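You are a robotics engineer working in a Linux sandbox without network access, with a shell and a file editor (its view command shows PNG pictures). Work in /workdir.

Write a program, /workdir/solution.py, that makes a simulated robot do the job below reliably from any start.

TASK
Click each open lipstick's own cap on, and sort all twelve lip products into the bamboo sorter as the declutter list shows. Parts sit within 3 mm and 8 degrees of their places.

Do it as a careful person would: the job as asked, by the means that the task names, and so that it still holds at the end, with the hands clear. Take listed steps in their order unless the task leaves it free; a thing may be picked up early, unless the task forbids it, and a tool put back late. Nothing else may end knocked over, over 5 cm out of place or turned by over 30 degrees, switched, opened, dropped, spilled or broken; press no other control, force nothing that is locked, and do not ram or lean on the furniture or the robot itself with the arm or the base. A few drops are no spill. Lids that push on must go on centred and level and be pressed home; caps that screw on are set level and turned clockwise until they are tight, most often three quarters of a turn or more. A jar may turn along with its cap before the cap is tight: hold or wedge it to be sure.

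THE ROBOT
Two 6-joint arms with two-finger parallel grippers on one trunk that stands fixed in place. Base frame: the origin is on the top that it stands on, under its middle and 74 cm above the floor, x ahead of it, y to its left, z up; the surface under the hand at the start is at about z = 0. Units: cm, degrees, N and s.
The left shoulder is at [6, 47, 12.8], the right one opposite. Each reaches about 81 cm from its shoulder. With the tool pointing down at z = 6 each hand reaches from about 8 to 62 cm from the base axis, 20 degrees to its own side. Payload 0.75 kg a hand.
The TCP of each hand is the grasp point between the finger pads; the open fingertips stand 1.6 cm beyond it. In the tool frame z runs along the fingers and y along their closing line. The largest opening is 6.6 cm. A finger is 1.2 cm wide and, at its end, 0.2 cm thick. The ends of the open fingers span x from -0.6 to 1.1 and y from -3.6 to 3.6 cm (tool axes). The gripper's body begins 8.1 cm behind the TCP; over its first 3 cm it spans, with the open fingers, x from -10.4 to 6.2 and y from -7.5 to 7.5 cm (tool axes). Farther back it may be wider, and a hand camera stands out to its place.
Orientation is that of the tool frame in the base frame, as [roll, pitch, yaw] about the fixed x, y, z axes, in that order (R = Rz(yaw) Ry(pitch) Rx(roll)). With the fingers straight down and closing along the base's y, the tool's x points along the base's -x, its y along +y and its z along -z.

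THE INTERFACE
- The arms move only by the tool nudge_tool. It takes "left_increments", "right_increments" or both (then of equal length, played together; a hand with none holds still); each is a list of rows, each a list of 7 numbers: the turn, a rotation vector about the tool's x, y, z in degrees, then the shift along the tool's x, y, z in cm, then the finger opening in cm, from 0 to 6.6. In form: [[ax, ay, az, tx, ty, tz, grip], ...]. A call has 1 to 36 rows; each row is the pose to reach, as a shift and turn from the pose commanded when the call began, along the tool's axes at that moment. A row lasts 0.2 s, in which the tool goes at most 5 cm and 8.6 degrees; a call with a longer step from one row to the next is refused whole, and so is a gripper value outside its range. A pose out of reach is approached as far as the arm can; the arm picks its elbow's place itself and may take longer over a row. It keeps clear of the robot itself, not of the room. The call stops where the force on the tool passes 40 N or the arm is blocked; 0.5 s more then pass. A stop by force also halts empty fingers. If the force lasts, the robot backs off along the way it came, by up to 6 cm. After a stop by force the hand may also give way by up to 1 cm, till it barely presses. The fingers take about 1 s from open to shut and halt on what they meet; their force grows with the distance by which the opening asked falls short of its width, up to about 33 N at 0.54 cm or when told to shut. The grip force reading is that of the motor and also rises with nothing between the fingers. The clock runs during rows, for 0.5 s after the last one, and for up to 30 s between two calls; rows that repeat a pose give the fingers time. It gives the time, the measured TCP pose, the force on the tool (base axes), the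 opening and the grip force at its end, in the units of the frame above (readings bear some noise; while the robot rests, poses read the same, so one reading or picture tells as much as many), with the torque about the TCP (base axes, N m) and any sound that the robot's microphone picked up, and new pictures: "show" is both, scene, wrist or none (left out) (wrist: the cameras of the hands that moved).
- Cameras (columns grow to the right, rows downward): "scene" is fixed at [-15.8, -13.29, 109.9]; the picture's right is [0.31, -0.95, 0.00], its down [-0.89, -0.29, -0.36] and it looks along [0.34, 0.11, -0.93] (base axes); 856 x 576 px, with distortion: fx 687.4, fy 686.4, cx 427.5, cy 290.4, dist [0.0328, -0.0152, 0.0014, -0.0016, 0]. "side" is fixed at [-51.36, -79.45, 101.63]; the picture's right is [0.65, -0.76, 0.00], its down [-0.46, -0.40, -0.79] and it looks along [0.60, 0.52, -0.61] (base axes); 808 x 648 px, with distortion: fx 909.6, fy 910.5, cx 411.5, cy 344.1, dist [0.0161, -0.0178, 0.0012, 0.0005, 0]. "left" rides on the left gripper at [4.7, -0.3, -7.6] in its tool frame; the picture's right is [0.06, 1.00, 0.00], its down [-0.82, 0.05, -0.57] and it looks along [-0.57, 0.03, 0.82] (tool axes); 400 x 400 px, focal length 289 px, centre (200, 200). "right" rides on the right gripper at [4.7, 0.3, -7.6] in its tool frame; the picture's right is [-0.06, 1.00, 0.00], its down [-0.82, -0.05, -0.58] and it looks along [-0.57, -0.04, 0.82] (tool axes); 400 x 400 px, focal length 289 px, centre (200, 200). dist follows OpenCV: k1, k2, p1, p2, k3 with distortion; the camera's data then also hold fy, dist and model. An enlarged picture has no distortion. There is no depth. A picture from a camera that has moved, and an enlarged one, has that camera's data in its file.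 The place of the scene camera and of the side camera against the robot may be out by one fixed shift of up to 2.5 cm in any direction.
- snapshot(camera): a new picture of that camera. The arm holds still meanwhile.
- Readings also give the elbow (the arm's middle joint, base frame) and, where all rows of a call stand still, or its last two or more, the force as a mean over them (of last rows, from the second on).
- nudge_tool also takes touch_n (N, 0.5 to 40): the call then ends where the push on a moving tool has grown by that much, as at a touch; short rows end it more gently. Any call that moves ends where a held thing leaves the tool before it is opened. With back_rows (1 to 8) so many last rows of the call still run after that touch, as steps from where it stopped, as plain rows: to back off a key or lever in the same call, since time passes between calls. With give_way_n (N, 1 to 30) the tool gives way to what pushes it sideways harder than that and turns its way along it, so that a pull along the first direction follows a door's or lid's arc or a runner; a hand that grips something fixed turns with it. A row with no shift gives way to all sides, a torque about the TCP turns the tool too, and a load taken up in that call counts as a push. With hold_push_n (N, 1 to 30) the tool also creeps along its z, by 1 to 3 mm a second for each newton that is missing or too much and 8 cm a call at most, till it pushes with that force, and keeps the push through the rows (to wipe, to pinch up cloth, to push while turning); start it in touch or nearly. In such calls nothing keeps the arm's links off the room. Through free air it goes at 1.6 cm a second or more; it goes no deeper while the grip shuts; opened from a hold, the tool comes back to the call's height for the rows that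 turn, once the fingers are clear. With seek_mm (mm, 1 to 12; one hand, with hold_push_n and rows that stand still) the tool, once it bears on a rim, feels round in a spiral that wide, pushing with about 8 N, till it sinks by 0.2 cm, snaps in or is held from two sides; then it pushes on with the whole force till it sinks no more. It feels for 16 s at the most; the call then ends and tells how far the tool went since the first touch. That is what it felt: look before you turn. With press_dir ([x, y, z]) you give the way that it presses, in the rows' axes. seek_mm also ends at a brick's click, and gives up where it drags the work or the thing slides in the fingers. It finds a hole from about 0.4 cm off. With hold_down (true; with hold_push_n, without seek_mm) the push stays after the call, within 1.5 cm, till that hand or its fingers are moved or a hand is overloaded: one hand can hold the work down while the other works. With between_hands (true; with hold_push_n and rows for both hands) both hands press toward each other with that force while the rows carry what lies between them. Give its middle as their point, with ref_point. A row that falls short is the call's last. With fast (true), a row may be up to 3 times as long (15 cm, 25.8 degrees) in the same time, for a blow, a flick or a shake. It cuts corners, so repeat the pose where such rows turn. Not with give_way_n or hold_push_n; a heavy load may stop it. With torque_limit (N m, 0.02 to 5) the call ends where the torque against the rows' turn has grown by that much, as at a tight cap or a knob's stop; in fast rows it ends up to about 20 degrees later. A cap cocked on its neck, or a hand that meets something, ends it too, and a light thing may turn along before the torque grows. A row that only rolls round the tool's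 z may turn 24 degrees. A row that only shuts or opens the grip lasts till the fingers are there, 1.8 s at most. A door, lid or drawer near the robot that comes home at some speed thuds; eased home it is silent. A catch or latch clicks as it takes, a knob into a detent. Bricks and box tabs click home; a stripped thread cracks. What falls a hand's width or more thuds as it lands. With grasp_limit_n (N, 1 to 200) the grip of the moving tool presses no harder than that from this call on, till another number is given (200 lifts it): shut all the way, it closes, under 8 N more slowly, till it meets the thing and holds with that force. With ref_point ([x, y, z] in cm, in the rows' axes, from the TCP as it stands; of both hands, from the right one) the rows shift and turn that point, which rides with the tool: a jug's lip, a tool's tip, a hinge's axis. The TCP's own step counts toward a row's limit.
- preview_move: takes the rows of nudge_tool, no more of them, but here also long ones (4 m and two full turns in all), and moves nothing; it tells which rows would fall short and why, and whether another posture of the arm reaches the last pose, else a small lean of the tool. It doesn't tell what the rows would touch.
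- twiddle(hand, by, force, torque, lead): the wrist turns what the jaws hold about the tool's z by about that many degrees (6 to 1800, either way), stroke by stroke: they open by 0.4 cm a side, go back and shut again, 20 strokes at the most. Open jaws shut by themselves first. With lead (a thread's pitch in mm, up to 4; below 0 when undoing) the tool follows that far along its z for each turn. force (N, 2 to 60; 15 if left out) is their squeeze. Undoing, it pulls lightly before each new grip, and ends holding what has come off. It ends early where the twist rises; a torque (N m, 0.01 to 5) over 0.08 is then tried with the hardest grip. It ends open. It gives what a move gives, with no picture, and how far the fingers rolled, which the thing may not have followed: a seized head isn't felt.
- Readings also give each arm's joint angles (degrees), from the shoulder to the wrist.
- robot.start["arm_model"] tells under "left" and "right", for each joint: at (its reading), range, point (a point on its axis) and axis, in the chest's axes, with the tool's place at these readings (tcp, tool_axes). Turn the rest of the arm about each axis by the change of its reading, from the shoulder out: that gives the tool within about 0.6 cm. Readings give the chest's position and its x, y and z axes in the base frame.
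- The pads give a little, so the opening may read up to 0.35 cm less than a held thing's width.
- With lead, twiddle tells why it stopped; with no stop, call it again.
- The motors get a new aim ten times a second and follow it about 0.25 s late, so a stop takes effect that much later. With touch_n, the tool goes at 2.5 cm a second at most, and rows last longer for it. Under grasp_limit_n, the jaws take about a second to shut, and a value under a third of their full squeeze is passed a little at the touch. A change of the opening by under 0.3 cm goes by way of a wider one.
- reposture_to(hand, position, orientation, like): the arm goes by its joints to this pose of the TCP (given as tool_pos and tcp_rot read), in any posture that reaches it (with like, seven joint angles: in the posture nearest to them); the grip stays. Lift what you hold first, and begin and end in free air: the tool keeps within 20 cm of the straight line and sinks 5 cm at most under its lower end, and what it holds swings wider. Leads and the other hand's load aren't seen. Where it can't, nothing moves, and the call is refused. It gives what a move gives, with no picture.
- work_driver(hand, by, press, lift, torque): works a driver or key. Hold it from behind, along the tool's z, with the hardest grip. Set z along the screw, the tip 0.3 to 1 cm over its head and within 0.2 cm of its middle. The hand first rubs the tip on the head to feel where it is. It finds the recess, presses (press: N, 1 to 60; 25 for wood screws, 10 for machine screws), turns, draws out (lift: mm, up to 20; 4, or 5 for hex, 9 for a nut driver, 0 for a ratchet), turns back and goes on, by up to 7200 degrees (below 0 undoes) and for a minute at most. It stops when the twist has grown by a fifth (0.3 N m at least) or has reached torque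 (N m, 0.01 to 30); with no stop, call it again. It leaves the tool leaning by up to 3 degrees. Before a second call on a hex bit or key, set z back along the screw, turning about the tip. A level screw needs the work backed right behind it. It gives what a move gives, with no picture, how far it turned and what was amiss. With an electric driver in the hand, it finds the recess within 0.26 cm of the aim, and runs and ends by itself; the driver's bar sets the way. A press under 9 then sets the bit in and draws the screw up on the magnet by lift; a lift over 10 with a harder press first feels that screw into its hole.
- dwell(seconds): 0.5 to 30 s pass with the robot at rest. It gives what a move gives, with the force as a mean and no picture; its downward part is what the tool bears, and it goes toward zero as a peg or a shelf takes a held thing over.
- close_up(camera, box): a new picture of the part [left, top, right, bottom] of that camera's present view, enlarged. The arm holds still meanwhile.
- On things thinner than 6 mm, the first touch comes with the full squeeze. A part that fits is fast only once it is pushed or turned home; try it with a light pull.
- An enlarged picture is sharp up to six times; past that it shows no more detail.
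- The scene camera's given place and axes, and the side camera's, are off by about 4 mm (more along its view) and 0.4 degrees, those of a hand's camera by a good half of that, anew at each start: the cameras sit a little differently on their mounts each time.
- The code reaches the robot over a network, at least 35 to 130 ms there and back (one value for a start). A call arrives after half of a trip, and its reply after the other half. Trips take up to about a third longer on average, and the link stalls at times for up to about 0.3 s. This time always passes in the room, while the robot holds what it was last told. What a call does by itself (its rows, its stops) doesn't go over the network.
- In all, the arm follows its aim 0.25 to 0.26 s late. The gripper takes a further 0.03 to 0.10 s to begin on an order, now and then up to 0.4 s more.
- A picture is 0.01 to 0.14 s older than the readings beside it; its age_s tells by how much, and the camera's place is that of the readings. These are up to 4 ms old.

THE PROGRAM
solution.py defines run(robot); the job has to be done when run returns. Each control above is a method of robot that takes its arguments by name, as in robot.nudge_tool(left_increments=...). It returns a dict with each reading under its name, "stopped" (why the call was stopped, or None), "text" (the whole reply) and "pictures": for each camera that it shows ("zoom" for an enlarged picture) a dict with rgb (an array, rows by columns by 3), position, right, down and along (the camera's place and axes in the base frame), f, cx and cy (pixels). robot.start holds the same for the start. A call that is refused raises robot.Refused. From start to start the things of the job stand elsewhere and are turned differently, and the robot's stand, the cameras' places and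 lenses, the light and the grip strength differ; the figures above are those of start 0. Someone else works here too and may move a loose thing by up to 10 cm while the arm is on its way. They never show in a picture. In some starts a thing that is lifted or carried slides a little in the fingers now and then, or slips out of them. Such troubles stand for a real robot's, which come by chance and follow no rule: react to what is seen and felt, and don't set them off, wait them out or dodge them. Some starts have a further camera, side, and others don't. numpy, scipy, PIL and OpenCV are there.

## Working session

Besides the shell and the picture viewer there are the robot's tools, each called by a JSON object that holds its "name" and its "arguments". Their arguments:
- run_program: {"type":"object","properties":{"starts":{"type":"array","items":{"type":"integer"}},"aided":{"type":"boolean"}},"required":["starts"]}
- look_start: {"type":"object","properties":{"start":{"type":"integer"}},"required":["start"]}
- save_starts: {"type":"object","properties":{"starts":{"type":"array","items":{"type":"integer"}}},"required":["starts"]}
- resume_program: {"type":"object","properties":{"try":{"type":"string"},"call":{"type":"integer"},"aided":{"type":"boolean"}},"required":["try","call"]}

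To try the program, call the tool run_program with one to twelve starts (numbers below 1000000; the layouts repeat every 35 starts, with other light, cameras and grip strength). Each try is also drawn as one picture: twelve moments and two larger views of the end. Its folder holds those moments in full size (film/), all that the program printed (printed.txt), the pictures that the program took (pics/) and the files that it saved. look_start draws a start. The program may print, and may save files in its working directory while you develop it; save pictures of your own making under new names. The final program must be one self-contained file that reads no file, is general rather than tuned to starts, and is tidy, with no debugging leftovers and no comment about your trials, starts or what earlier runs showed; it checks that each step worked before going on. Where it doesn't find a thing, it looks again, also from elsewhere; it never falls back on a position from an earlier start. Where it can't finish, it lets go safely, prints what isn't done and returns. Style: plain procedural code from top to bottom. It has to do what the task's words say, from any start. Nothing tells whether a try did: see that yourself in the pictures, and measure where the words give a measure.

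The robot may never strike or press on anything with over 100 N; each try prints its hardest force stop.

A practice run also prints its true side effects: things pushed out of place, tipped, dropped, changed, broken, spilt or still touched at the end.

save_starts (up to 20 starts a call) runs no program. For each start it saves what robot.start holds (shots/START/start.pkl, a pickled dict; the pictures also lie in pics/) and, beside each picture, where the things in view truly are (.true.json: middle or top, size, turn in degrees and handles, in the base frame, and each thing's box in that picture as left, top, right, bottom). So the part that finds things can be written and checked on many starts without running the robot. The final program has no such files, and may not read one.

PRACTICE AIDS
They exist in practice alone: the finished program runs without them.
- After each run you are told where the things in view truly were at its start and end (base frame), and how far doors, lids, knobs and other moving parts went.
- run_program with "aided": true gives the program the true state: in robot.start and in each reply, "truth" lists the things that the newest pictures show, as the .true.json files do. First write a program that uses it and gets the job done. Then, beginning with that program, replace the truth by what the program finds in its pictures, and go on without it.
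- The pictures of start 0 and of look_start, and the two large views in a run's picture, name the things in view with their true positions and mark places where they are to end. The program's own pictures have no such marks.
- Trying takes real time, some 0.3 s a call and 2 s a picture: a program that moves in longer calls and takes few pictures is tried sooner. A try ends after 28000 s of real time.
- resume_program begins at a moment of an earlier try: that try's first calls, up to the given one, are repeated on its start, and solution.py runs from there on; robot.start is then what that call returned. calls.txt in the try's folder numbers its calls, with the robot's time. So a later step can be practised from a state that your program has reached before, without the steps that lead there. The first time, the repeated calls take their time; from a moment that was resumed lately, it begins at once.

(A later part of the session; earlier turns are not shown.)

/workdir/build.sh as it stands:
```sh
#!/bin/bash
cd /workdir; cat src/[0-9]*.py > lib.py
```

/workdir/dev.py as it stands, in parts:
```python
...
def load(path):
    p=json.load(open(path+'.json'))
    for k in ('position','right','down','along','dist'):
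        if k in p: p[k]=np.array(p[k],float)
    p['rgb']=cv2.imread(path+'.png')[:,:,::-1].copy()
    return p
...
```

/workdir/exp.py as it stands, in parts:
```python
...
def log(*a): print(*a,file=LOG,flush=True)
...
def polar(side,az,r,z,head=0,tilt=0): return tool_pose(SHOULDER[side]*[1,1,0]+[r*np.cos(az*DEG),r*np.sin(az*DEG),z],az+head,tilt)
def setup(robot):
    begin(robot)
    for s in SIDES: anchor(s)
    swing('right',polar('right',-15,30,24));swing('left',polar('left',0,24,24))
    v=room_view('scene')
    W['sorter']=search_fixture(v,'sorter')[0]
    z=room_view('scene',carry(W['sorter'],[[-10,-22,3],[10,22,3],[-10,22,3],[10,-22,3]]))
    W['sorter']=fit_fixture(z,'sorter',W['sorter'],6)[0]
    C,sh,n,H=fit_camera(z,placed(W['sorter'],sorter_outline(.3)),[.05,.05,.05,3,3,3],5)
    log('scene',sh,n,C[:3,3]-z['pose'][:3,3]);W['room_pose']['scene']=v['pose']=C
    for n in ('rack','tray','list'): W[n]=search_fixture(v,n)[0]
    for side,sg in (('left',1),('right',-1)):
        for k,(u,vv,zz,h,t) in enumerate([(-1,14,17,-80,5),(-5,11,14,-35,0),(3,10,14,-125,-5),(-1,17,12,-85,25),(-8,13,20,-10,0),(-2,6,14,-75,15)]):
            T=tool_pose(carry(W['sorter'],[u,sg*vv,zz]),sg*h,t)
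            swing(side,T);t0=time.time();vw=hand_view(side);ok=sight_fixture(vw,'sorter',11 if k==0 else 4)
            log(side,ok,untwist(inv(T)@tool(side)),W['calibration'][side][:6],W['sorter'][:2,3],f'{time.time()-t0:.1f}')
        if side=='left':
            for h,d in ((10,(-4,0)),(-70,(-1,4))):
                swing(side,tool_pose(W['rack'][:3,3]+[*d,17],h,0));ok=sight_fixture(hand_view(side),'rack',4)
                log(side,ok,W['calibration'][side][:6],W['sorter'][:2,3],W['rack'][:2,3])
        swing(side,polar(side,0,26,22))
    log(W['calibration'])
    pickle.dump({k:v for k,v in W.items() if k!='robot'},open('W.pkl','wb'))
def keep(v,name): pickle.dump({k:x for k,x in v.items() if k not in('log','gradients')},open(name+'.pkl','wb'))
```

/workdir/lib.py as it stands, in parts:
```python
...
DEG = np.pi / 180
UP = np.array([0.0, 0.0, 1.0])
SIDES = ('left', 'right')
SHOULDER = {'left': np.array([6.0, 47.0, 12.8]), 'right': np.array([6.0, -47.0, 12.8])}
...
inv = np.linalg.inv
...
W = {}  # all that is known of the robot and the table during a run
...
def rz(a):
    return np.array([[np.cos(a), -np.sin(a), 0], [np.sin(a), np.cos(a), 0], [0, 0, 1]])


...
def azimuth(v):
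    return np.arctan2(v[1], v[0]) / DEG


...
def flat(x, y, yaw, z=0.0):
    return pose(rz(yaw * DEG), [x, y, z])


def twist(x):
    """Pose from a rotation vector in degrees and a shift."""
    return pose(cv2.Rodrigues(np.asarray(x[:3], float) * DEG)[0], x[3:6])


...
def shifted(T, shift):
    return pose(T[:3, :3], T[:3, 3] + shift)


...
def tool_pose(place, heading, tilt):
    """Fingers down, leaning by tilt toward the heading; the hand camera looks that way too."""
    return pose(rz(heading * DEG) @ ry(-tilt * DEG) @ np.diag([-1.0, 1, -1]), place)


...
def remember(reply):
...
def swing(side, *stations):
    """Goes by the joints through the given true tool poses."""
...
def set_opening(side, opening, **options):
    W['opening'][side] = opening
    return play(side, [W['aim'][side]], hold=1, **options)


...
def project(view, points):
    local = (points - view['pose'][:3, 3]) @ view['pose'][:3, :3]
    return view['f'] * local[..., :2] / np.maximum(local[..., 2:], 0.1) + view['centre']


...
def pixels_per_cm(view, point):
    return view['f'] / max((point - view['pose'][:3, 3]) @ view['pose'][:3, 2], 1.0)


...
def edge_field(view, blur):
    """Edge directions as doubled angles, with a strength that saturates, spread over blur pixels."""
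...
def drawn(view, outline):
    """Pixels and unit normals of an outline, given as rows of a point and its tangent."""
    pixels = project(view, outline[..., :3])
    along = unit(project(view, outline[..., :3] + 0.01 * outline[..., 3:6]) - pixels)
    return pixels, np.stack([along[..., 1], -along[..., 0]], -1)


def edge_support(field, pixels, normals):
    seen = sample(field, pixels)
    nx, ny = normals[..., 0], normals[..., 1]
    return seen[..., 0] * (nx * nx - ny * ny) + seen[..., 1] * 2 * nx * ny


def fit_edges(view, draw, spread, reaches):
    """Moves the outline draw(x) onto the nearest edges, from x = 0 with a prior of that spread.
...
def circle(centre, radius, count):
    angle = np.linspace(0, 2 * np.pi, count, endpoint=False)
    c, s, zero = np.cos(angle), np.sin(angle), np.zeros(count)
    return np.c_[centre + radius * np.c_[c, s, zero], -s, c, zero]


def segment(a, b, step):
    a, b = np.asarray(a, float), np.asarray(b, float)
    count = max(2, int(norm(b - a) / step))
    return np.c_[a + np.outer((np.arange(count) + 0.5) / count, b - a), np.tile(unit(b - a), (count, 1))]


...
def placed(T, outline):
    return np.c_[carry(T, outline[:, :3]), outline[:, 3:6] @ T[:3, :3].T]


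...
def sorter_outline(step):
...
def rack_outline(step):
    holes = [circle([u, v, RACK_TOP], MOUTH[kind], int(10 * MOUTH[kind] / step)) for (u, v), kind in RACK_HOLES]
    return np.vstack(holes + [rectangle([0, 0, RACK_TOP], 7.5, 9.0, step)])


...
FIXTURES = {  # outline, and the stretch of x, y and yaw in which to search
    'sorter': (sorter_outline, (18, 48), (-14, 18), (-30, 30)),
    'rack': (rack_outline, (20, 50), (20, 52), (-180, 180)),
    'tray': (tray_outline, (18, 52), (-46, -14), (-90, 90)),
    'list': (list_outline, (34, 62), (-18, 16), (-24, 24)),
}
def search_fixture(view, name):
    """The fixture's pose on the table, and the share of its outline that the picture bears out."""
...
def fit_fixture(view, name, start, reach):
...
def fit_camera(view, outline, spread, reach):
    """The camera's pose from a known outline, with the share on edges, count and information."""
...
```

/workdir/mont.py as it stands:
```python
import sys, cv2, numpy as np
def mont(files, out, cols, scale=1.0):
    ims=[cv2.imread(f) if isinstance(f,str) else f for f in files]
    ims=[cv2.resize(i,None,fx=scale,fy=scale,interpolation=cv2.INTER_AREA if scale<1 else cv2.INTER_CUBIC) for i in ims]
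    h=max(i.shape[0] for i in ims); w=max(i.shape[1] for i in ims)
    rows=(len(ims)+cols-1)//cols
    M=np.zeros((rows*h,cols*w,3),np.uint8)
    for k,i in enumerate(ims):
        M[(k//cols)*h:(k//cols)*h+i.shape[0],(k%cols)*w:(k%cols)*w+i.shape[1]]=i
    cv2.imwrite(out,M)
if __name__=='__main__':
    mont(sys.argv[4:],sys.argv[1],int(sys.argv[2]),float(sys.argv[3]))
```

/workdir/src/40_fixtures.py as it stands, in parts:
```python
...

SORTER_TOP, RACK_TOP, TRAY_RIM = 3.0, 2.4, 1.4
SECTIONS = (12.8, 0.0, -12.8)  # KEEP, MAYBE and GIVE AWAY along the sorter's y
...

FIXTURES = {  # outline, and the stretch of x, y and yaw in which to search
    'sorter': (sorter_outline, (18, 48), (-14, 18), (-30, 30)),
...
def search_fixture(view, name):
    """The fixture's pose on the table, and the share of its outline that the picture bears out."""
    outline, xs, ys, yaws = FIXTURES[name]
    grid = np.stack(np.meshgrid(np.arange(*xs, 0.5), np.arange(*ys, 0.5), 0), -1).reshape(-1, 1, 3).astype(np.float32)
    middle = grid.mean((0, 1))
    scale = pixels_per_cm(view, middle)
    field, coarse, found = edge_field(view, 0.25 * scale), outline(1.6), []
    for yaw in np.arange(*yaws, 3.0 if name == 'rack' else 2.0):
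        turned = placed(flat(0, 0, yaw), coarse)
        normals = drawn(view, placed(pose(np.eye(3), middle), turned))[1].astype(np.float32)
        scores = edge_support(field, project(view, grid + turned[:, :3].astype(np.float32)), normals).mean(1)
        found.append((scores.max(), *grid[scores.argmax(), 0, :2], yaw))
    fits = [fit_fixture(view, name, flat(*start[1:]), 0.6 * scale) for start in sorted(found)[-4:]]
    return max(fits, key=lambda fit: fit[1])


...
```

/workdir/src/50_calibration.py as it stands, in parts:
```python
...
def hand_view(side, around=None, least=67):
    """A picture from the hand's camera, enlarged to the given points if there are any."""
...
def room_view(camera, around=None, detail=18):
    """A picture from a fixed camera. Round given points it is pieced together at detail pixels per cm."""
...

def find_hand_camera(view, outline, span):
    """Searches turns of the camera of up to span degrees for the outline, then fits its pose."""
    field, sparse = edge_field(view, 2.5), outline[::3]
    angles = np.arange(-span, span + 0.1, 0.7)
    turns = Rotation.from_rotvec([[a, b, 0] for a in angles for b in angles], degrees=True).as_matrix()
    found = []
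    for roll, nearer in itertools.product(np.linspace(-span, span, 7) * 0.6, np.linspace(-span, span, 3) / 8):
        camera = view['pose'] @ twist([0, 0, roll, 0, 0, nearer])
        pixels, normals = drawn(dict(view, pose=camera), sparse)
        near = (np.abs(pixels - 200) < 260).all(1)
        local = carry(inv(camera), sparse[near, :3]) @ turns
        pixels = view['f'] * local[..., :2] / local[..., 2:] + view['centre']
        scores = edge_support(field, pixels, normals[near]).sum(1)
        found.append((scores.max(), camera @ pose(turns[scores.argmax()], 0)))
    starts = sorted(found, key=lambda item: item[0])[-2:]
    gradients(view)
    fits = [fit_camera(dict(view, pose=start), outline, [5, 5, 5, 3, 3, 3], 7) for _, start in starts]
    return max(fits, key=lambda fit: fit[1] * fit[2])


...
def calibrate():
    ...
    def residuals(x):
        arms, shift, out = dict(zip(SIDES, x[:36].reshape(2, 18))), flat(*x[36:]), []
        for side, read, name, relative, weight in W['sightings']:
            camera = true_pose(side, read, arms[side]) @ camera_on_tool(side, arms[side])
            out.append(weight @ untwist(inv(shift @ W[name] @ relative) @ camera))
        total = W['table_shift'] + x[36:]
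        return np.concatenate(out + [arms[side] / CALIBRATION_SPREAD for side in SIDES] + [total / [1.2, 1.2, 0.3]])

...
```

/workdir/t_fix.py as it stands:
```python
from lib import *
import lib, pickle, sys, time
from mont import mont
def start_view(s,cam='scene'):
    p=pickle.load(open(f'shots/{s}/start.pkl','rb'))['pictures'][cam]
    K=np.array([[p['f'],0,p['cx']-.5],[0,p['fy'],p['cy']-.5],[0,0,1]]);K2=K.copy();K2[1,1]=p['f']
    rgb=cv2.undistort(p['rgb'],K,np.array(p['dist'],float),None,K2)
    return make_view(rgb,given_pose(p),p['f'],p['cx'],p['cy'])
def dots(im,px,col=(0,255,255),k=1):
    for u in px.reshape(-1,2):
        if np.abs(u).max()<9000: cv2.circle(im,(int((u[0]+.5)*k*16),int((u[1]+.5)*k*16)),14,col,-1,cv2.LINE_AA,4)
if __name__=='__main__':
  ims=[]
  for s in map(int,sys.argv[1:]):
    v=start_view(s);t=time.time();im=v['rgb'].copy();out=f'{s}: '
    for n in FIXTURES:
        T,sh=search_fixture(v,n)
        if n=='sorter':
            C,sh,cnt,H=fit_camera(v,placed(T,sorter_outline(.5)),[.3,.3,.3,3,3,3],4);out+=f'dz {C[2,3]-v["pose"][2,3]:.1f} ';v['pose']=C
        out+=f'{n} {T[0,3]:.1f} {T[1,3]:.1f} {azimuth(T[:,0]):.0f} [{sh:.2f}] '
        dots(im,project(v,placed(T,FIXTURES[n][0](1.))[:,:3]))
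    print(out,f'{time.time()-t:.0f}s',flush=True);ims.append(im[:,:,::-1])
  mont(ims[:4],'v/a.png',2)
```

{"name": "run_program", "arguments": {"starts": [0]}}

```text
start 0: the program ran to its end; ended at 118 s after 36 calls; force stops 0; side effects: none; picture: runs/007_start0/film.png
truly, at the start (base frame, cm): slim wine lipstick middle [35.6, 28.4, 4.8], turned -90.0 degrees; slim sand lipstick middle [35.6, 37.6, 4.8], turned -90.0 degrees; slim tangerine lipstick middle [30.4, 33.0, 4.8], turned -90.0 degrees; toffee lipstick middle [17.7, 10.8, 3.4], turned 48.0 degrees; magenta lipstick middle [13.7, 2.3, 3.4], turned -98.0 degrees; grape lipstick middle [52.8, 23.8, 3.4], turned -66.0 degrees; lemon balm pot middle [47.5, -47.5, 1.2], turned -102.0 degrees; blueberry balm pot middle [36.7, -41.9, 1.6], turned -96.0 degrees; lime balm pot middle [18.4, -27.7, 1.2], turned 84.0 degrees; square aqua gloss middle [32.2, -28.2, 1.3], turned 148.0 degrees; square ruby gloss middle [43.3, -34.8, 0.9], turned -92.0 degrees; square amber gloss middle [16.5, -18.1, 0.9], turned -110.0 degrees; slim wine lipstick cap middle [31.2, 41.8, 2.1], turned -115.0 degrees; slim sand lipstick cap middle [20.9, 25.2, 2.1], turned -24.0 degrees; slim tangerine lipstick cap middle [41.6, 9.5, 2.1], turned -146.0 degrees; toffee lipstick cap middle [14.8, 19.7, 1.9], turned -140.0 degrees
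truly, at the end (base frame, cm): slim wine lipstick middle [35.6, 28.4, 4.8], turned -90.0 degrees; slim sand lipstick middle [35.6, 37.6, 4.8], turned -90.0 degrees; slim tangerine lipstick middle [30.4, 33.0, 4.8], turned -90.0 degrees; toffee lipstick middle [17.7, 10.8, 3.4], turned 48.0 degrees; magenta lipstick middle [13.7, 2.3, 3.4], turned -98.0 degrees; grape lipstick middle [52.8, 23.8, 3.4], turned -66.0 degrees; lemon balm pot middle [47.5, -47.5, 1.2], turned -102.0 degrees; blueberry balm pot middle [36.7, -41.9, 1.6], turned -96.0 degrees; lime balm pot middle [18.4, -27.7, 1.2], turned 84.0 degrees; square aqua gloss middle [32.2, -28.2, 1.3], turned 148.0 degrees; square ruby gloss middle [43.3, -34.8, 0.9], turned -92.0 degrees; square amber gloss middle [16.5, -18.1, 0.9], turned -110.0 degrees; slim wine lipstick cap middle [31.2, 41.8, 2.1], turned -115.0 degrees; slim sand lipstick cap middle [20.9, 25.2, 2.1], turned -24.0 degrees; slim tangerine lipstick cap middle [41.6, 9.5, 2.1], turned -146.0 degrees; toffee lipstick cap middle [14.8, 19.7, 1.9], turned -140.0 degrees
```

```bash
cd /workdir; R=$(ls -d runs/* | tail -1); cat $R/log.txt; tail -2 $R/calls.txt
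```

```text
scene 0.8360528360528361 1287 [ 0.03  0.16 -0.31]
left True [ 0.25  1.48  0.38  0.23 -0.29  0.76] [-0.27  0.2   0.18  0.49  0.21 -0.05] [29.15 -1.85] 2.4
left True [-0.68  0.97 -0.06  0.41  0.93  0.19] [ 0.42 -0.5   1.12  0.73  0.59  0.48] [29.21 -1.25] 1.7
left True [ 0.2   0.3  -0.2  -0.81 -0.17  0.25] [-0.63  0.32  0.52  0.97  0.55 -0.74] [28.82 -2.08] 2.7
left True [ 0.66  0.45 -0.49  0.07 -0.22  0.15] [-0.89  0.12  0.25  1.01  1.09 -0.97] [28.64 -2.08] 2.1
left True [-0.92  0.43 -0.05  0.04  0.2   0.32] [-0.7   0.41  0.05  0.94  1.26 -0.74] [28.79 -2.05] 2.9
left True [ 0.16  0.93 -0.02  0.35  0.25  0.48] [-0.37  0.22 -0.14  0.87  1.3  -0.37] [28.96 -1.88] 2.7
left True [-0.3   0.48 -0.37  0.81  1.34 -0.29] [29.06 -2.02] [30.04 30.54]
left True [-0.27  0.73 -0.53  0.77  1.41 -0.25] [29.09 -2.07] [30.08 30.49]
right True [-0.96 -0.05  1.21  0.47  0.24 -0.03] [-0.64 -0.54  0.24  1.06  0.45  0.34] [29.36 -1.91] 3.4
right True [-1.19  2.03  0.5   0.66 -0.29  0.01] [-1.85 -1.09  0.43  3.4   1.69 -0.87] [28.98 -2.1 ] 3.7
right True [-0.28  0.35 -0.01  0.04  0.38  0.31] [-1.69 -1.49  0.66  3.14  1.31 -0.73] [29.09 -2.01] 4.0
right True [-0.5   0.71  0.34  0.38  0.41  0.36] [-1.33 -1.38  0.77  3.07  1.55 -0.18] [28.84 -2.05] 4.3
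right True [ 0.52  0.21 -0.11  0.09 -0.06  0.34] [-1.37 -1.14  0.7   3.04  1.67 -0.29] [28.92 -2.03] 4.2
right True [0.09 0.25 0.28 0.24 0.31 0.18] [-1.23 -1.52  0.69  3.05  1.59 -0.03] [28.78 -2.07] 4.5
{'left': array([-0.57,  0.39, -0.31,  0.8 ,  1.37, -0.31, -0.  , -0.31,  0.21, -0.15, -0.17, -0.  , -0.05,  0.19,  0.17, -0.26,  0.09,  0.38]), 'right': array([-1.23, -1.52,  0.69,  3.05,  1.59, -0.03, -0.  , -0.05,  0.19,  0.09,  0.07, -0.  ,  0.03,  0.04,  0.01,  0.08, -0.08, -0.13])}
35 110.0 s snapshot
36 118.2 s nudge_tool
```

```bash
cd /workdir; cat > t2.py <<'E'
from t_fix import *
A=pickle.load(open('allt.pkl','rb'))
def orth(v,x0,x1,y0,y1,z,s):
    X=np.stack(np.broadcast_arrays(np.arange(x1,x0,-1/s)[:,None],np.arange(y1,y0,-1/s)[None,:],z),-1)
    return cv2.remap(v['rgb'],project(v,X).astype(np.float32),None,cv2.INTER_CUBIC)
ims=[]
for s,so,ra in ((9,(34.3,1.6,0),(35.1,34,0)),(14,(35,2.1,0),(36.1,34.5,0)),(7,(33.3,.5,0),(34.6,33,0)),(0,(28.8,-2.2,0),(29.8,30.4,0))):
    v=start_view(s);T=fit_fixture(v,'sorter',flat(*so),3)[0]
    v['pose']=fit_camera(v,placed(T,sorter_outline(.5)),[.3,.3,.3,3,3,3],4)[0]
    R=fit_fixture(v,'rack',flat(*ra),3)[0]
    tr=np.array(A[s]['slim tangerine lipstick']['centre'])-[0,2.3,0];sh=(tr-R[:3,3])*[1,1,0];print(s,sh,T[:2,3]+sh[:2])
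    v['pose']=shifted(v['pose'],sh)
    for c,z in (((6,47),0.6),((0,0),0),((6,-47),0.6)):
        o=orth(v,c[0]-14,c[0]+14,c[1]-14,c[1]+14,z,14);o=(255*(o/255.)**.6).astype(np.uint8)
        cv2.drawMarker(o,(196,196),(255,0,0));cv2.circle(o,(196,196),140,(255,255,0));ims.append(o[:,:,::-1])
mont(ims,'v/a.png',6,.8)
E
python3 t2.py
```

```text
9 [0.34663409 1.65492333 0.        ] [34.63819868  3.22996599]
14 [-0.67638601  1.17355041  0.        ] [34.34565993  3.25017137]
7 [ 0.82610456 -2.26785629  0.        ] [34.16330761 -1.78912101]
0 [0.60143185 0.30215958 0.        ] [29.3666809  -1.87806568]
```

View /workdir/v/a.png

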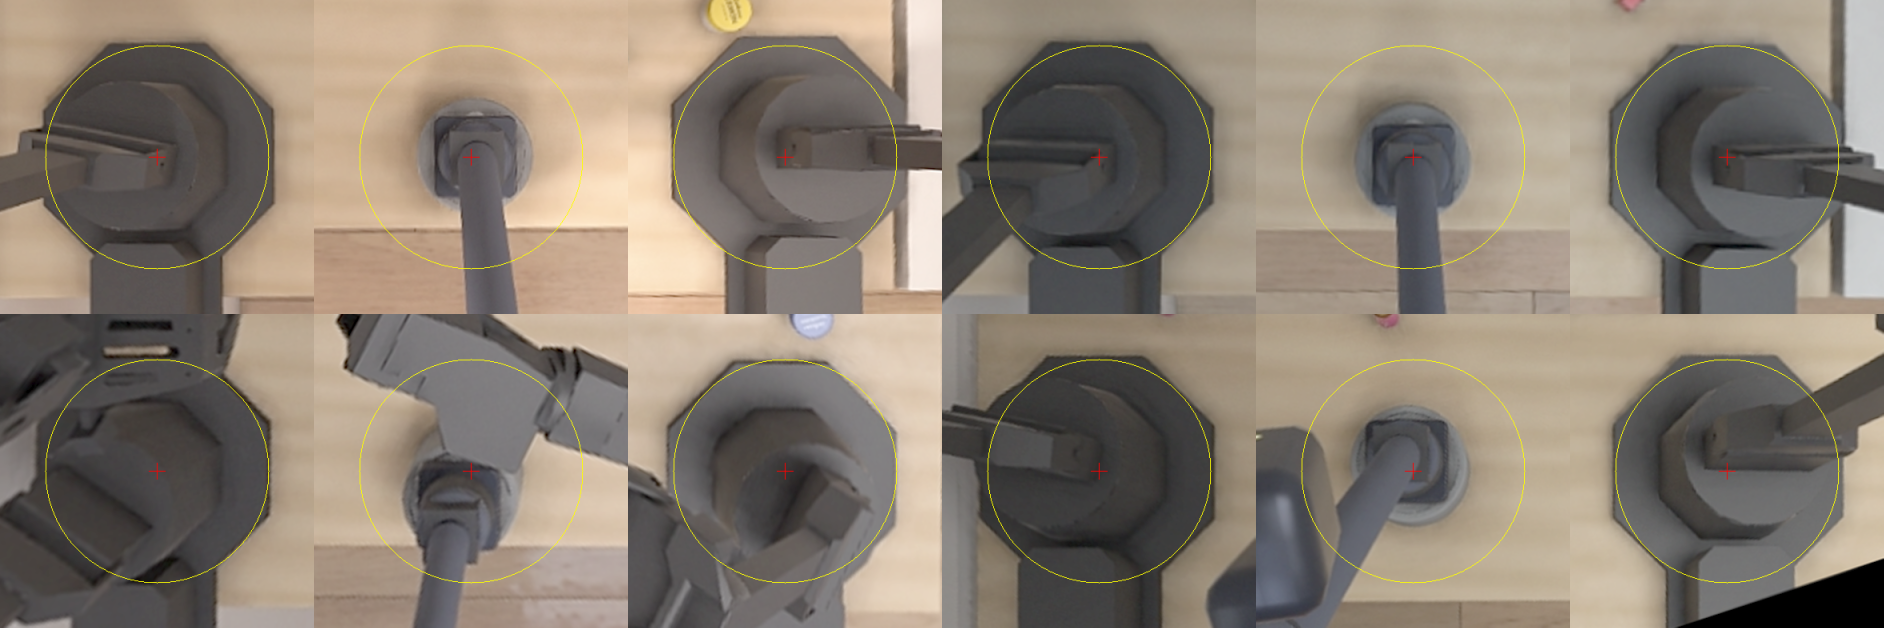

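```bash
cd /workdir; cat > t3.py <<'E'
from t_fix import *
np.set_printoptions(linewidth=200,suppress=True,precision=3)
A=pickle.load(open('allt.pkl','rb'))
def plates(eye,ap,th):
    out=[]
    for side in SIDES:
        for a in (-135,-90,-45,0,45,90,135):
            n=rz(a*DEG)[:,0];t=rz(a*DEG)[:,1];c=SHOULDER[side]*[1,1,0]+ap*n
            c[2]=0 if (eye-SHOULDER[side]-10.2*n)@n>0 else th
            out.append(np.c_[c+np.linspace(-3.6,3.6,16)[:,None]*t,np.tile(t,(16,1))])
    return np.vstack(out)
SO,RO=sorter_outline(.5),rack_outline(.4)
Ht=np.zeros((5,5));bt=np.zeros(5)
for s in range(0,35):
  T=A[s];tg=np.array(T['slim tangerine lipstick']['centre']);w=np.array(T['slim wine lipstick']['centre']);sa=np.array(T['slim sand lipstick']['centre'])
  yaw=T['slim wine lipstick']['yaw']+90;c=(tg+w+sa)/3-rz(yaw*DEG)@[10.4/3,2.3,0];R=flat(c[0],c[1],yaw)
  v=start_view(s)
  import re
  FIXTURES['rack']=(rack_outline,(c[0]-3.5,c[0]+3.5),(c[1]-3.5,c[1]+3.5),(yaw-3,yaw+4))
  R1,sh=search_fixture(v,'rack');v['pose']=shifted(v['pose'],R[:3,3]-R1[:3,3])
  FIXTURES['sorter']=(sorter_outline,(c[0]-5,c[0]+4),(c[1]-36,c[1]-28),(-2,3))
  S,sh=search_fixture(v,'sorter')
  def draw(x):
    so=SO*[1+x[12]/100,1+x[12]/100,1,1,1,1]+[0,0,x[13],0,0,0]
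    o=np.vstack([placed(S@flat(*x[6:9]),so),placed(R@flat(*x[9:12]),RO+[0,0,x[14],0,0,0]),plates(v['pose'][:3,3],10.2+x[15],.8+x[16])])
    return drawn(dict(v,pose=v['pose']@twist(x[:6])),o)
  x,sh,n,H=fit_edges(v,draw,[.4,.4,.4,2,2,2,2,2,2,.03,.03,.3,1,.5,.5,.5,.5],[7,5,4,3,2,2,2])
  Cv=inv(H)[12:,12:];Hi=inv(Cv)-np.diag(1/np.array([1,.5,.5,.5,.5])**2);Ht+=Hi;bt+=inv(Cv)@x[12:]
  S2=S@flat(*x[6:9]);print(s,f'{sh:.2f}',S2[:2,3].round(2),round(azimuth(S2[:,0]),2),x[:3].round(2),x[12:].round(2))
print(inv(Ht)@bt,np.sqrt(np.diag(inv(Ht))))
E
python3 t3.py | tail -22
```

```text
14 0.86 [34.36  3.17] 0.03 [-0.17  0.16 -0.15] [ 0.02  0.   -0.23  0.01  0.17]
15 0.63 [29.39 -1.77] 0.04 [ 0.03 -0.14 -0.04] [-0.08 -0.01 -0.08  0.04  0.05]
16 0.83 [34.3   3.14] 0.04 [-0.13  0.05  0.32] [-0.08 -0.02 -0.29  0.02 -0.04]
17 0.91 [34.33  3.16] -0.04 [-0.01 -0.38  0.19] [-0.15 -0.04 -0.26  0.01  0.02]
18 0.85 [34.32  3.1 ] 0.03 [-0.56  0.09 -0.24] [-0.07 -0.01 -0.3  -0.01  0.05]
19 0.74 [34.35  3.18] -0.01 [-0.03  0.15 -0.27] [-0.16 -0.04 -0.26  0.    0.06]
20 0.77 [29.32 -1.9 ] -0.05 [ 0.02  0.13 -0.02] [-0.21 -0.05 -0.43  0.01 -0.06]
21 0.89 [29.33  3.08] -0.01 [-0.34  0.1  -0.21] [-0.13 -0.03 -0.24  0.01  0.03]
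22 0.84 [34.32  3.08] 0.12 [0.01 0.14 0.1 ] [-0.23 -0.06 -0.44  0.03 -0.07]
23 0.69 [34.35 -1.88] 0.07 [-0.08  0.07  0.08] [-0.13 -0.02 -0.15 -0.01  0.21]
24 0.78 [34.38 -1.81] 0.01 [-0.17 -0.29  0.37] [-0.14 -0.04 -0.19  0.01 -0.  ]
25 0.77 [34.31  3.25] 0.0 [ 0.19  0.   -0.21] [ 0.21  0.04  0.35  0.02 -0.25]
26 0.88 [29.33  8.18] 0.02 [-0.1   0.16 -0.03] [-0.05 -0.01 -0.14 -0.03  0.2 ]
27 0.90 [24.33  3.17] 0.0 [-0.17  0.15 -0.27] [-0.07 -0.01 -0.18 -0.01  0.08]
28 0.82 [34.34  3.18] 0.02 [-0.42 -0.01  0.07] [ 0.03  0.   -0.11 -0.    0.17]
29 0.79 [34.32  3.19] 0.03 [-0.22  0.04  0.48] [-0.23 -0.06 -0.26 -0.03  0.05]
30 0.65 [34.33 -1.85] -0.03 [-0.06 -0.21  0.06] [-0.03 -0.01 -0.23  0.02 -0.01]
31 0.82 [34.39 -1.79] 0.18 [-0.02  0.26 -0.14] [-0.02 -0.   -0.17 -0.04  0.29]
32 0.88 [34.4   3.14] -0.02 [-0.06  0.29  0.4 ] [-0.09 -0.02 -0.21  0.    0.25]
33 0.75 [34.3  -1.88] -0.09 [-0.35  0.02 -0.01] [ 0.1   0.03 -0.11 -0.04  0.3 ]
34 0.71 [34.37 -1.65] 0.08 [ 0.25 -0.3  -0.19] [-0.    0.   -0.51  0.14 -0.36]
[ 0.384 -0.577 -0.256  0.009  0.029] [0.276 0.31  0.033 0.007 0.044]
```

```bash
cd /workdir; python3 - <<'E'
import re
p='src/40_fixtures.py';s=open(p).read()
s=s.replace("SORTER_TOP, RACK_TOP, TRAY_RIM = 3.0, 2.4, 1.4","SORTER_TOP, RACK_TOP, TRAY_RIM = 3.0, 2.2, 1.4")
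s=s.replace("""    field, coarse, found = edge_field(view, 0.25 * scale), outline(1.6), []
""","""    field, coarse, found = edge_field(view, 0.25 * scale), outline(2.0), []
    camera = view['pose'][:3, :3]
    local_grid = (grid @ camera).astype(np.float32)
""")
s=s.replace("""        scores = edge_support(field, project(view, grid + turned[:, :3].astype(np.float32)), normals).mean(1)
""","""        local = local_grid + ((turned[:, :3] - view['pose'][:3, 3]) @ camera).astype(np.float32)
        pixels = np.stack([local[..., i] / local[..., 2] * float(view['f']) + float(view['centre'][i])
                           for i in (0, 1)], -1)
        scores = edge_support(field, pixels, normals).mean(1)
""")
s=s.replace("np.arange(*ys, 0.5), 0), -1).reshape(-1, 1, 3).astype(np.float32)","np.arange(*ys, 0.5), 0), -1).reshape(-1, 1, 3)")
s=s.replace("FIXTURES = {",'''def base_plate_outline(eye):
    """The outer edges of the arms' octagonal base plates, as seen from the eye."""
    parts = []
    for side, angle in itertools.product(SIDES, range(-135, 136, 45)):
        out, along = rz(angle * DEG)[:, 0], rz(angle * DEG)[:, 1]
        middle = SHOULDER[side] * [1, 1, 0] + 10.2 * out
        middle[2] = 0 if (eye - middle) @ out > 0 else 0.85
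        parts.append(segment(middle - 3.8 * along, middle + 3.8 * along, 0.4))
    return np.vstack(parts)


FIXTURES = {''')
open(p,'w').write(s)
p='src/50_calibration.py';s=open(p).read()
s=s.replace("def find_hand_camera",'''def place_room_camera(view, sorter):
    """Fits a fixed camera to the base plates and the sorter together.

    Returns the camera's pose, the sorter's pose and how well the latter is known.
    """
    plates, outline = base_plate_outline(view['pose'][:3, 3]), sorter_outline(0.5)
    scale = pixels_per_cm(view, sorter[:3, 3])
    steps = np.arange(-3.5, 3.6, 0.25)
    shifts = np.stack(np.meshgrid(steps, steps, 0), -1).reshape(-1, 1, 3)
    support = edge_support(edge_field(view, 0.2 * scale), project(view, plates[:, :3] - shifts), drawn(view, plates)[1])
    shift = shifts[support.mean(1).argmax(), 0]
    camera, sorter = shifted(view['pose'], shift), shifted(sorter, shift)

    def draw(x):
        return drawn(dict(view, pose=camera @ twist(x[:6])), np.vstack([plates, placed(sorter @ flat(*x[6:]), outline)]))

    x, _, _, information = fit_edges(view, draw, [0.4] * 3 + [2] * 6, np.geomspace(max(0.9 * scale, 3), 2, 8))
    return camera @ twist(x[:6]), sorter @ flat(*x[6:]), np.sqrt(np.diag(inv(information))[6:]) + 0.04


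def find_hand_camera''')
s=s.replace("total / [1.2, 1.2, 0.3]","total / W['table_spread']")
open(p,'w').write(s)
p='exp.py';s=open(p).read()
a=s.index("    z=room_view");b=s.index("    for side,sg")
s=s[:a]+"""    W['room_pose']['scene'],W['sorter'],W['table_spread']=place_room_camera(v,W['sorter']);v['pose']=W['room_pose']['scene']
    for n in ('rack','tray','list'): W[n]=search_fixture(v,n)[0]
    z=room_view('scene',[[x,y,h] for x in (-4,66) for y in (-60,60) for h in (0,7)],16);keep(z,'mosaic')
    log(W['sorter'][:2,3],W['table_spread'],W['rack'][:2,3],z['rgb'].shape)
    z['pose'],W['sorter'],W['table_spread']=place_room_camera(z,W['sorter']);W['room_pose']['scene']=z['pose']
    for n in ('rack','tray','list'): W[n]=fit_fixture(z,n,W[n],6)[0]
    log(W['sorter'][:2,3],W['table_spread'],W['rack'][:2,3]);keep(z,'mosaic')
"""+s[b:]
s+='''
def box(c,h): return np.array([[c[0]+a*h[0],c[1]+b*h[1],c[2]+d*h[2]] for a in(-1,1) for b in(-1,1) for d in(-1,1)])
def resume(robot,path):
    W.update(pickle.load(open('/workdir/runs/'+path,'rb')));W['robot']=robot;remember(robot.start)
def truth(r,name):
    return next((t for t in r['truth'] if t['name']==name),None)
'''
open(p,'w').write(s)
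E
./build.sh; cat > solution.py <<'E'
import sys; sys.path.insert(0,'/workdir')
from exp import *
def run(robot):
    setup(robot)
    def look(side,name,c,h,head,tilt,back,up):
        T=tool_pose(np.array(c)-back*rz(head*DEG)[:,0]+up*UP,head,tilt)
        H=T.copy();H[2,3]=18
        swing(side,H,T);v=hand_view(side,box(c,h));keep(v,name);swing(side,H)
    look('left','slim',[35.6,28.4,5.5],[.7,.7,4],-10,0,0,7.5)
    look('left','slim2',[30.4,33,5.5],[.7,.7,4],-30,35,6,5)
    look('left','wide',[17.7,10.8,3.4],[1,1,3.6],-90,0,0,7)
    look('left','wide2',[17.7,10.8,3.4],[1,1,3.6],-100,35,4,5)
    look('left','cap',[20.9,25.2,2.1],[1,1,2.3],-40,0,0,6)
    look('left','cap2',[14.8,19.7,1.9],[1,1,2.3],-90,30,3,6)
    look('left','holes',[35,14,3],[1.5,3,0],-50,0,0,5)
    swing('left',polar('left',0,26,22))
    look('right','pot',[18.4,-27.7,1.2],[2,2,1.2],60,0,0,5)
    look('right','pot2',[18.4,-27.7,1.2],[2,2,1.2],60,35,4,5)
    look('right','gloss',[16.5,-18.1,.9],[2.5,4.6,1],70,0,0,5)
    look('right','gloss2',[32.2,-28.2,1.3],[4,3,1],58,30,3,6)
    look('right','slot',[27,-14.6,3],[4,5,0],90,0,0,5)
    look('right','front',[21,-15,1.5],[1,4,2],15,35,5,6)
    swing('right',tool_pose([25,-22,14],90,0));swing('left',tool_pose([25,5,18],-90,50))
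    keep(hand_view('left'),'g1')
    swing('right',tool_pose([25,-22,14],0,0));set_opening('right',2.0);keep(hand_view('left'),'g2');keep(hand_view('right'),'f2')
E
```

```text
(no output)
```

{"name": "run_program", "arguments": {"starts": [0]}}

```text
start 0: the program ran to its end; ended at 209 s after 91 calls; force stops 0; side effects: none; picture: runs/008_start0/film.png
truly, at the start (base frame, cm): slim wine lipstick middle [35.6, 28.4, 4.8], turned -90.0 degrees; slim sand lipstick middle [35.6, 37.6, 4.8], turned -90.0 degrees; slim tangerine lipstick middle [30.4, 33.0, 4.8], turned -90.0 degrees; toffee lipstick middle [17.7, 10.8, 3.4], turned 48.0 degrees; magenta lipstick middle [13.7, 2.3, 3.4], turned -98.0 degrees; grape lipstick middle [52.8, 23.8, 3.4], turned -66.0 degrees; lemon balm pot middle [47.5, -47.5, 1.2], turned -102.0 degrees; blueberry balm pot middle [36.7, -41.9, 1.6], turned -96.0 degrees; lime balm pot middle [18.4, -27.7, 1.2], turned 84.0 degrees; square aqua gloss middle [32.2, -28.2, 1.3], turned 148.0 degrees; square ruby gloss middle [43.3, -34.8, 0.9], turned -92.0 degrees; square amber gloss middle [16.5, -18.1, 0.9], turned -110.0 degrees; slim wine lipstick cap middle [31.2, 41.8, 2.1], turned -115.0 degrees; slim sand lipstick cap middle [20.9, 25.2, 2.1], turned -24.0 degrees; slim tangerine lipstick cap middle [41.6, 9.5, 2.1], turned -146.0 degrees; toffee lipstick cap middle [14.8, 19.7, 1.9], turned -140.0 degrees
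truly, at the end (base frame, cm): slim wine lipstick middle [35.6, 28.4, 4.8], turned -90.0 degrees; slim sand lipstick middle [35.6, 37.6, 4.8], turned -90.0 degrees; slim tangerine lipstick middle [30.4, 33.0, 4.8], turned -90.0 degrees; toffee lipstick middle [17.7, 10.8, 3.4], turned 48.0 degrees; magenta lipstick middle [13.7, 2.3, 3.4], turned -98.0 degrees; grape lipstick middle [52.8, 23.8, 3.4], turned -66.0 degrees; lemon balm pot middle [47.5, -47.5, 1.2], turned -102.0 degrees; blueberry balm pot middle [36.7, -41.9, 1.6], turned -96.0 degrees; lime balm pot middle [18.4, -27.7, 1.2], turned 84.0 degrees; square aqua gloss middle [32.2, -28.2, 1.3], turned 148.0 degrees; square ruby gloss middle [43.3, -34.8, 0.9], turned -92.0 degrees; square amber gloss middle [16.5, -18.1, 0.9], turned -110.0 degrees; slim wine lipstick cap middle [31.2, 41.8, 2.1], turned -115.0 degrees; slim sand lipstick cap middle [20.9, 25.2, 2.1], turned -24.0 degrees; slim tangerine lipstick cap middle [41.6, 9.5, 2.1], turned -146.0 degrees; toffee lipstick cap middle [14.8, 19.7, 1.9], turned -140.0 degrees
```

```bash
cd /workdir; R=$(ls -d runs/* | tail -1); head -2 $R/log.txt; tail -3 $R/log.txt; tail -2 $R/calls.txt; python3 -c "
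import pickle;from mont import mont
mont([pickle.load(open('$R/'+n+'.pkl','rb'))['rgb'][:,:,::-1] for n in 'slim slim2 wide wide2 cap cap2 holes pot pot2 gloss gloss2 slot front g1 g2'.split()],'v/a.png',5)"
```

```text
[29.31 -1.88] [0.06 0.07 0.1 ] [30.42 30.67] (1556, 2237, 3)
[29.33 -1.81] [0.05 0.05 0.06] [30.44 30.75]
right True [ 0.57  0.45  0.08  0.07 -0.14  0.34] [-1.63 -0.28  0.1   2.99  1.84 -0.7 ] [29.23 -1.86] 3.8
right True [-0.29  0.44 -0.18  0.25  0.23  0.29] [-1.61 -0.37 -0.15  3.03  1.84 -0.68] [29.21 -1.86] 4.0
{'left': array([-0.08,  0.55, -0.43,  0.88,  1.19, -0.12, -0.  , -0.67,  0.46, -0.24,  0.13,  0.  ,  0.02,  0.1 ,  0.1 , -0.18,  0.1 ,  0.47]), 'right': array([-1.61, -0.37, -0.15,  3.03,  1.84, -0.68, -0.  , -0.56,  0.12, -0.05,  0.29,  0.  , -0.02,  0.08,  0.02,  0.03, -0.04, -0.09])}
90 209.1 s snapshot
91 209.2 s snapshot
```

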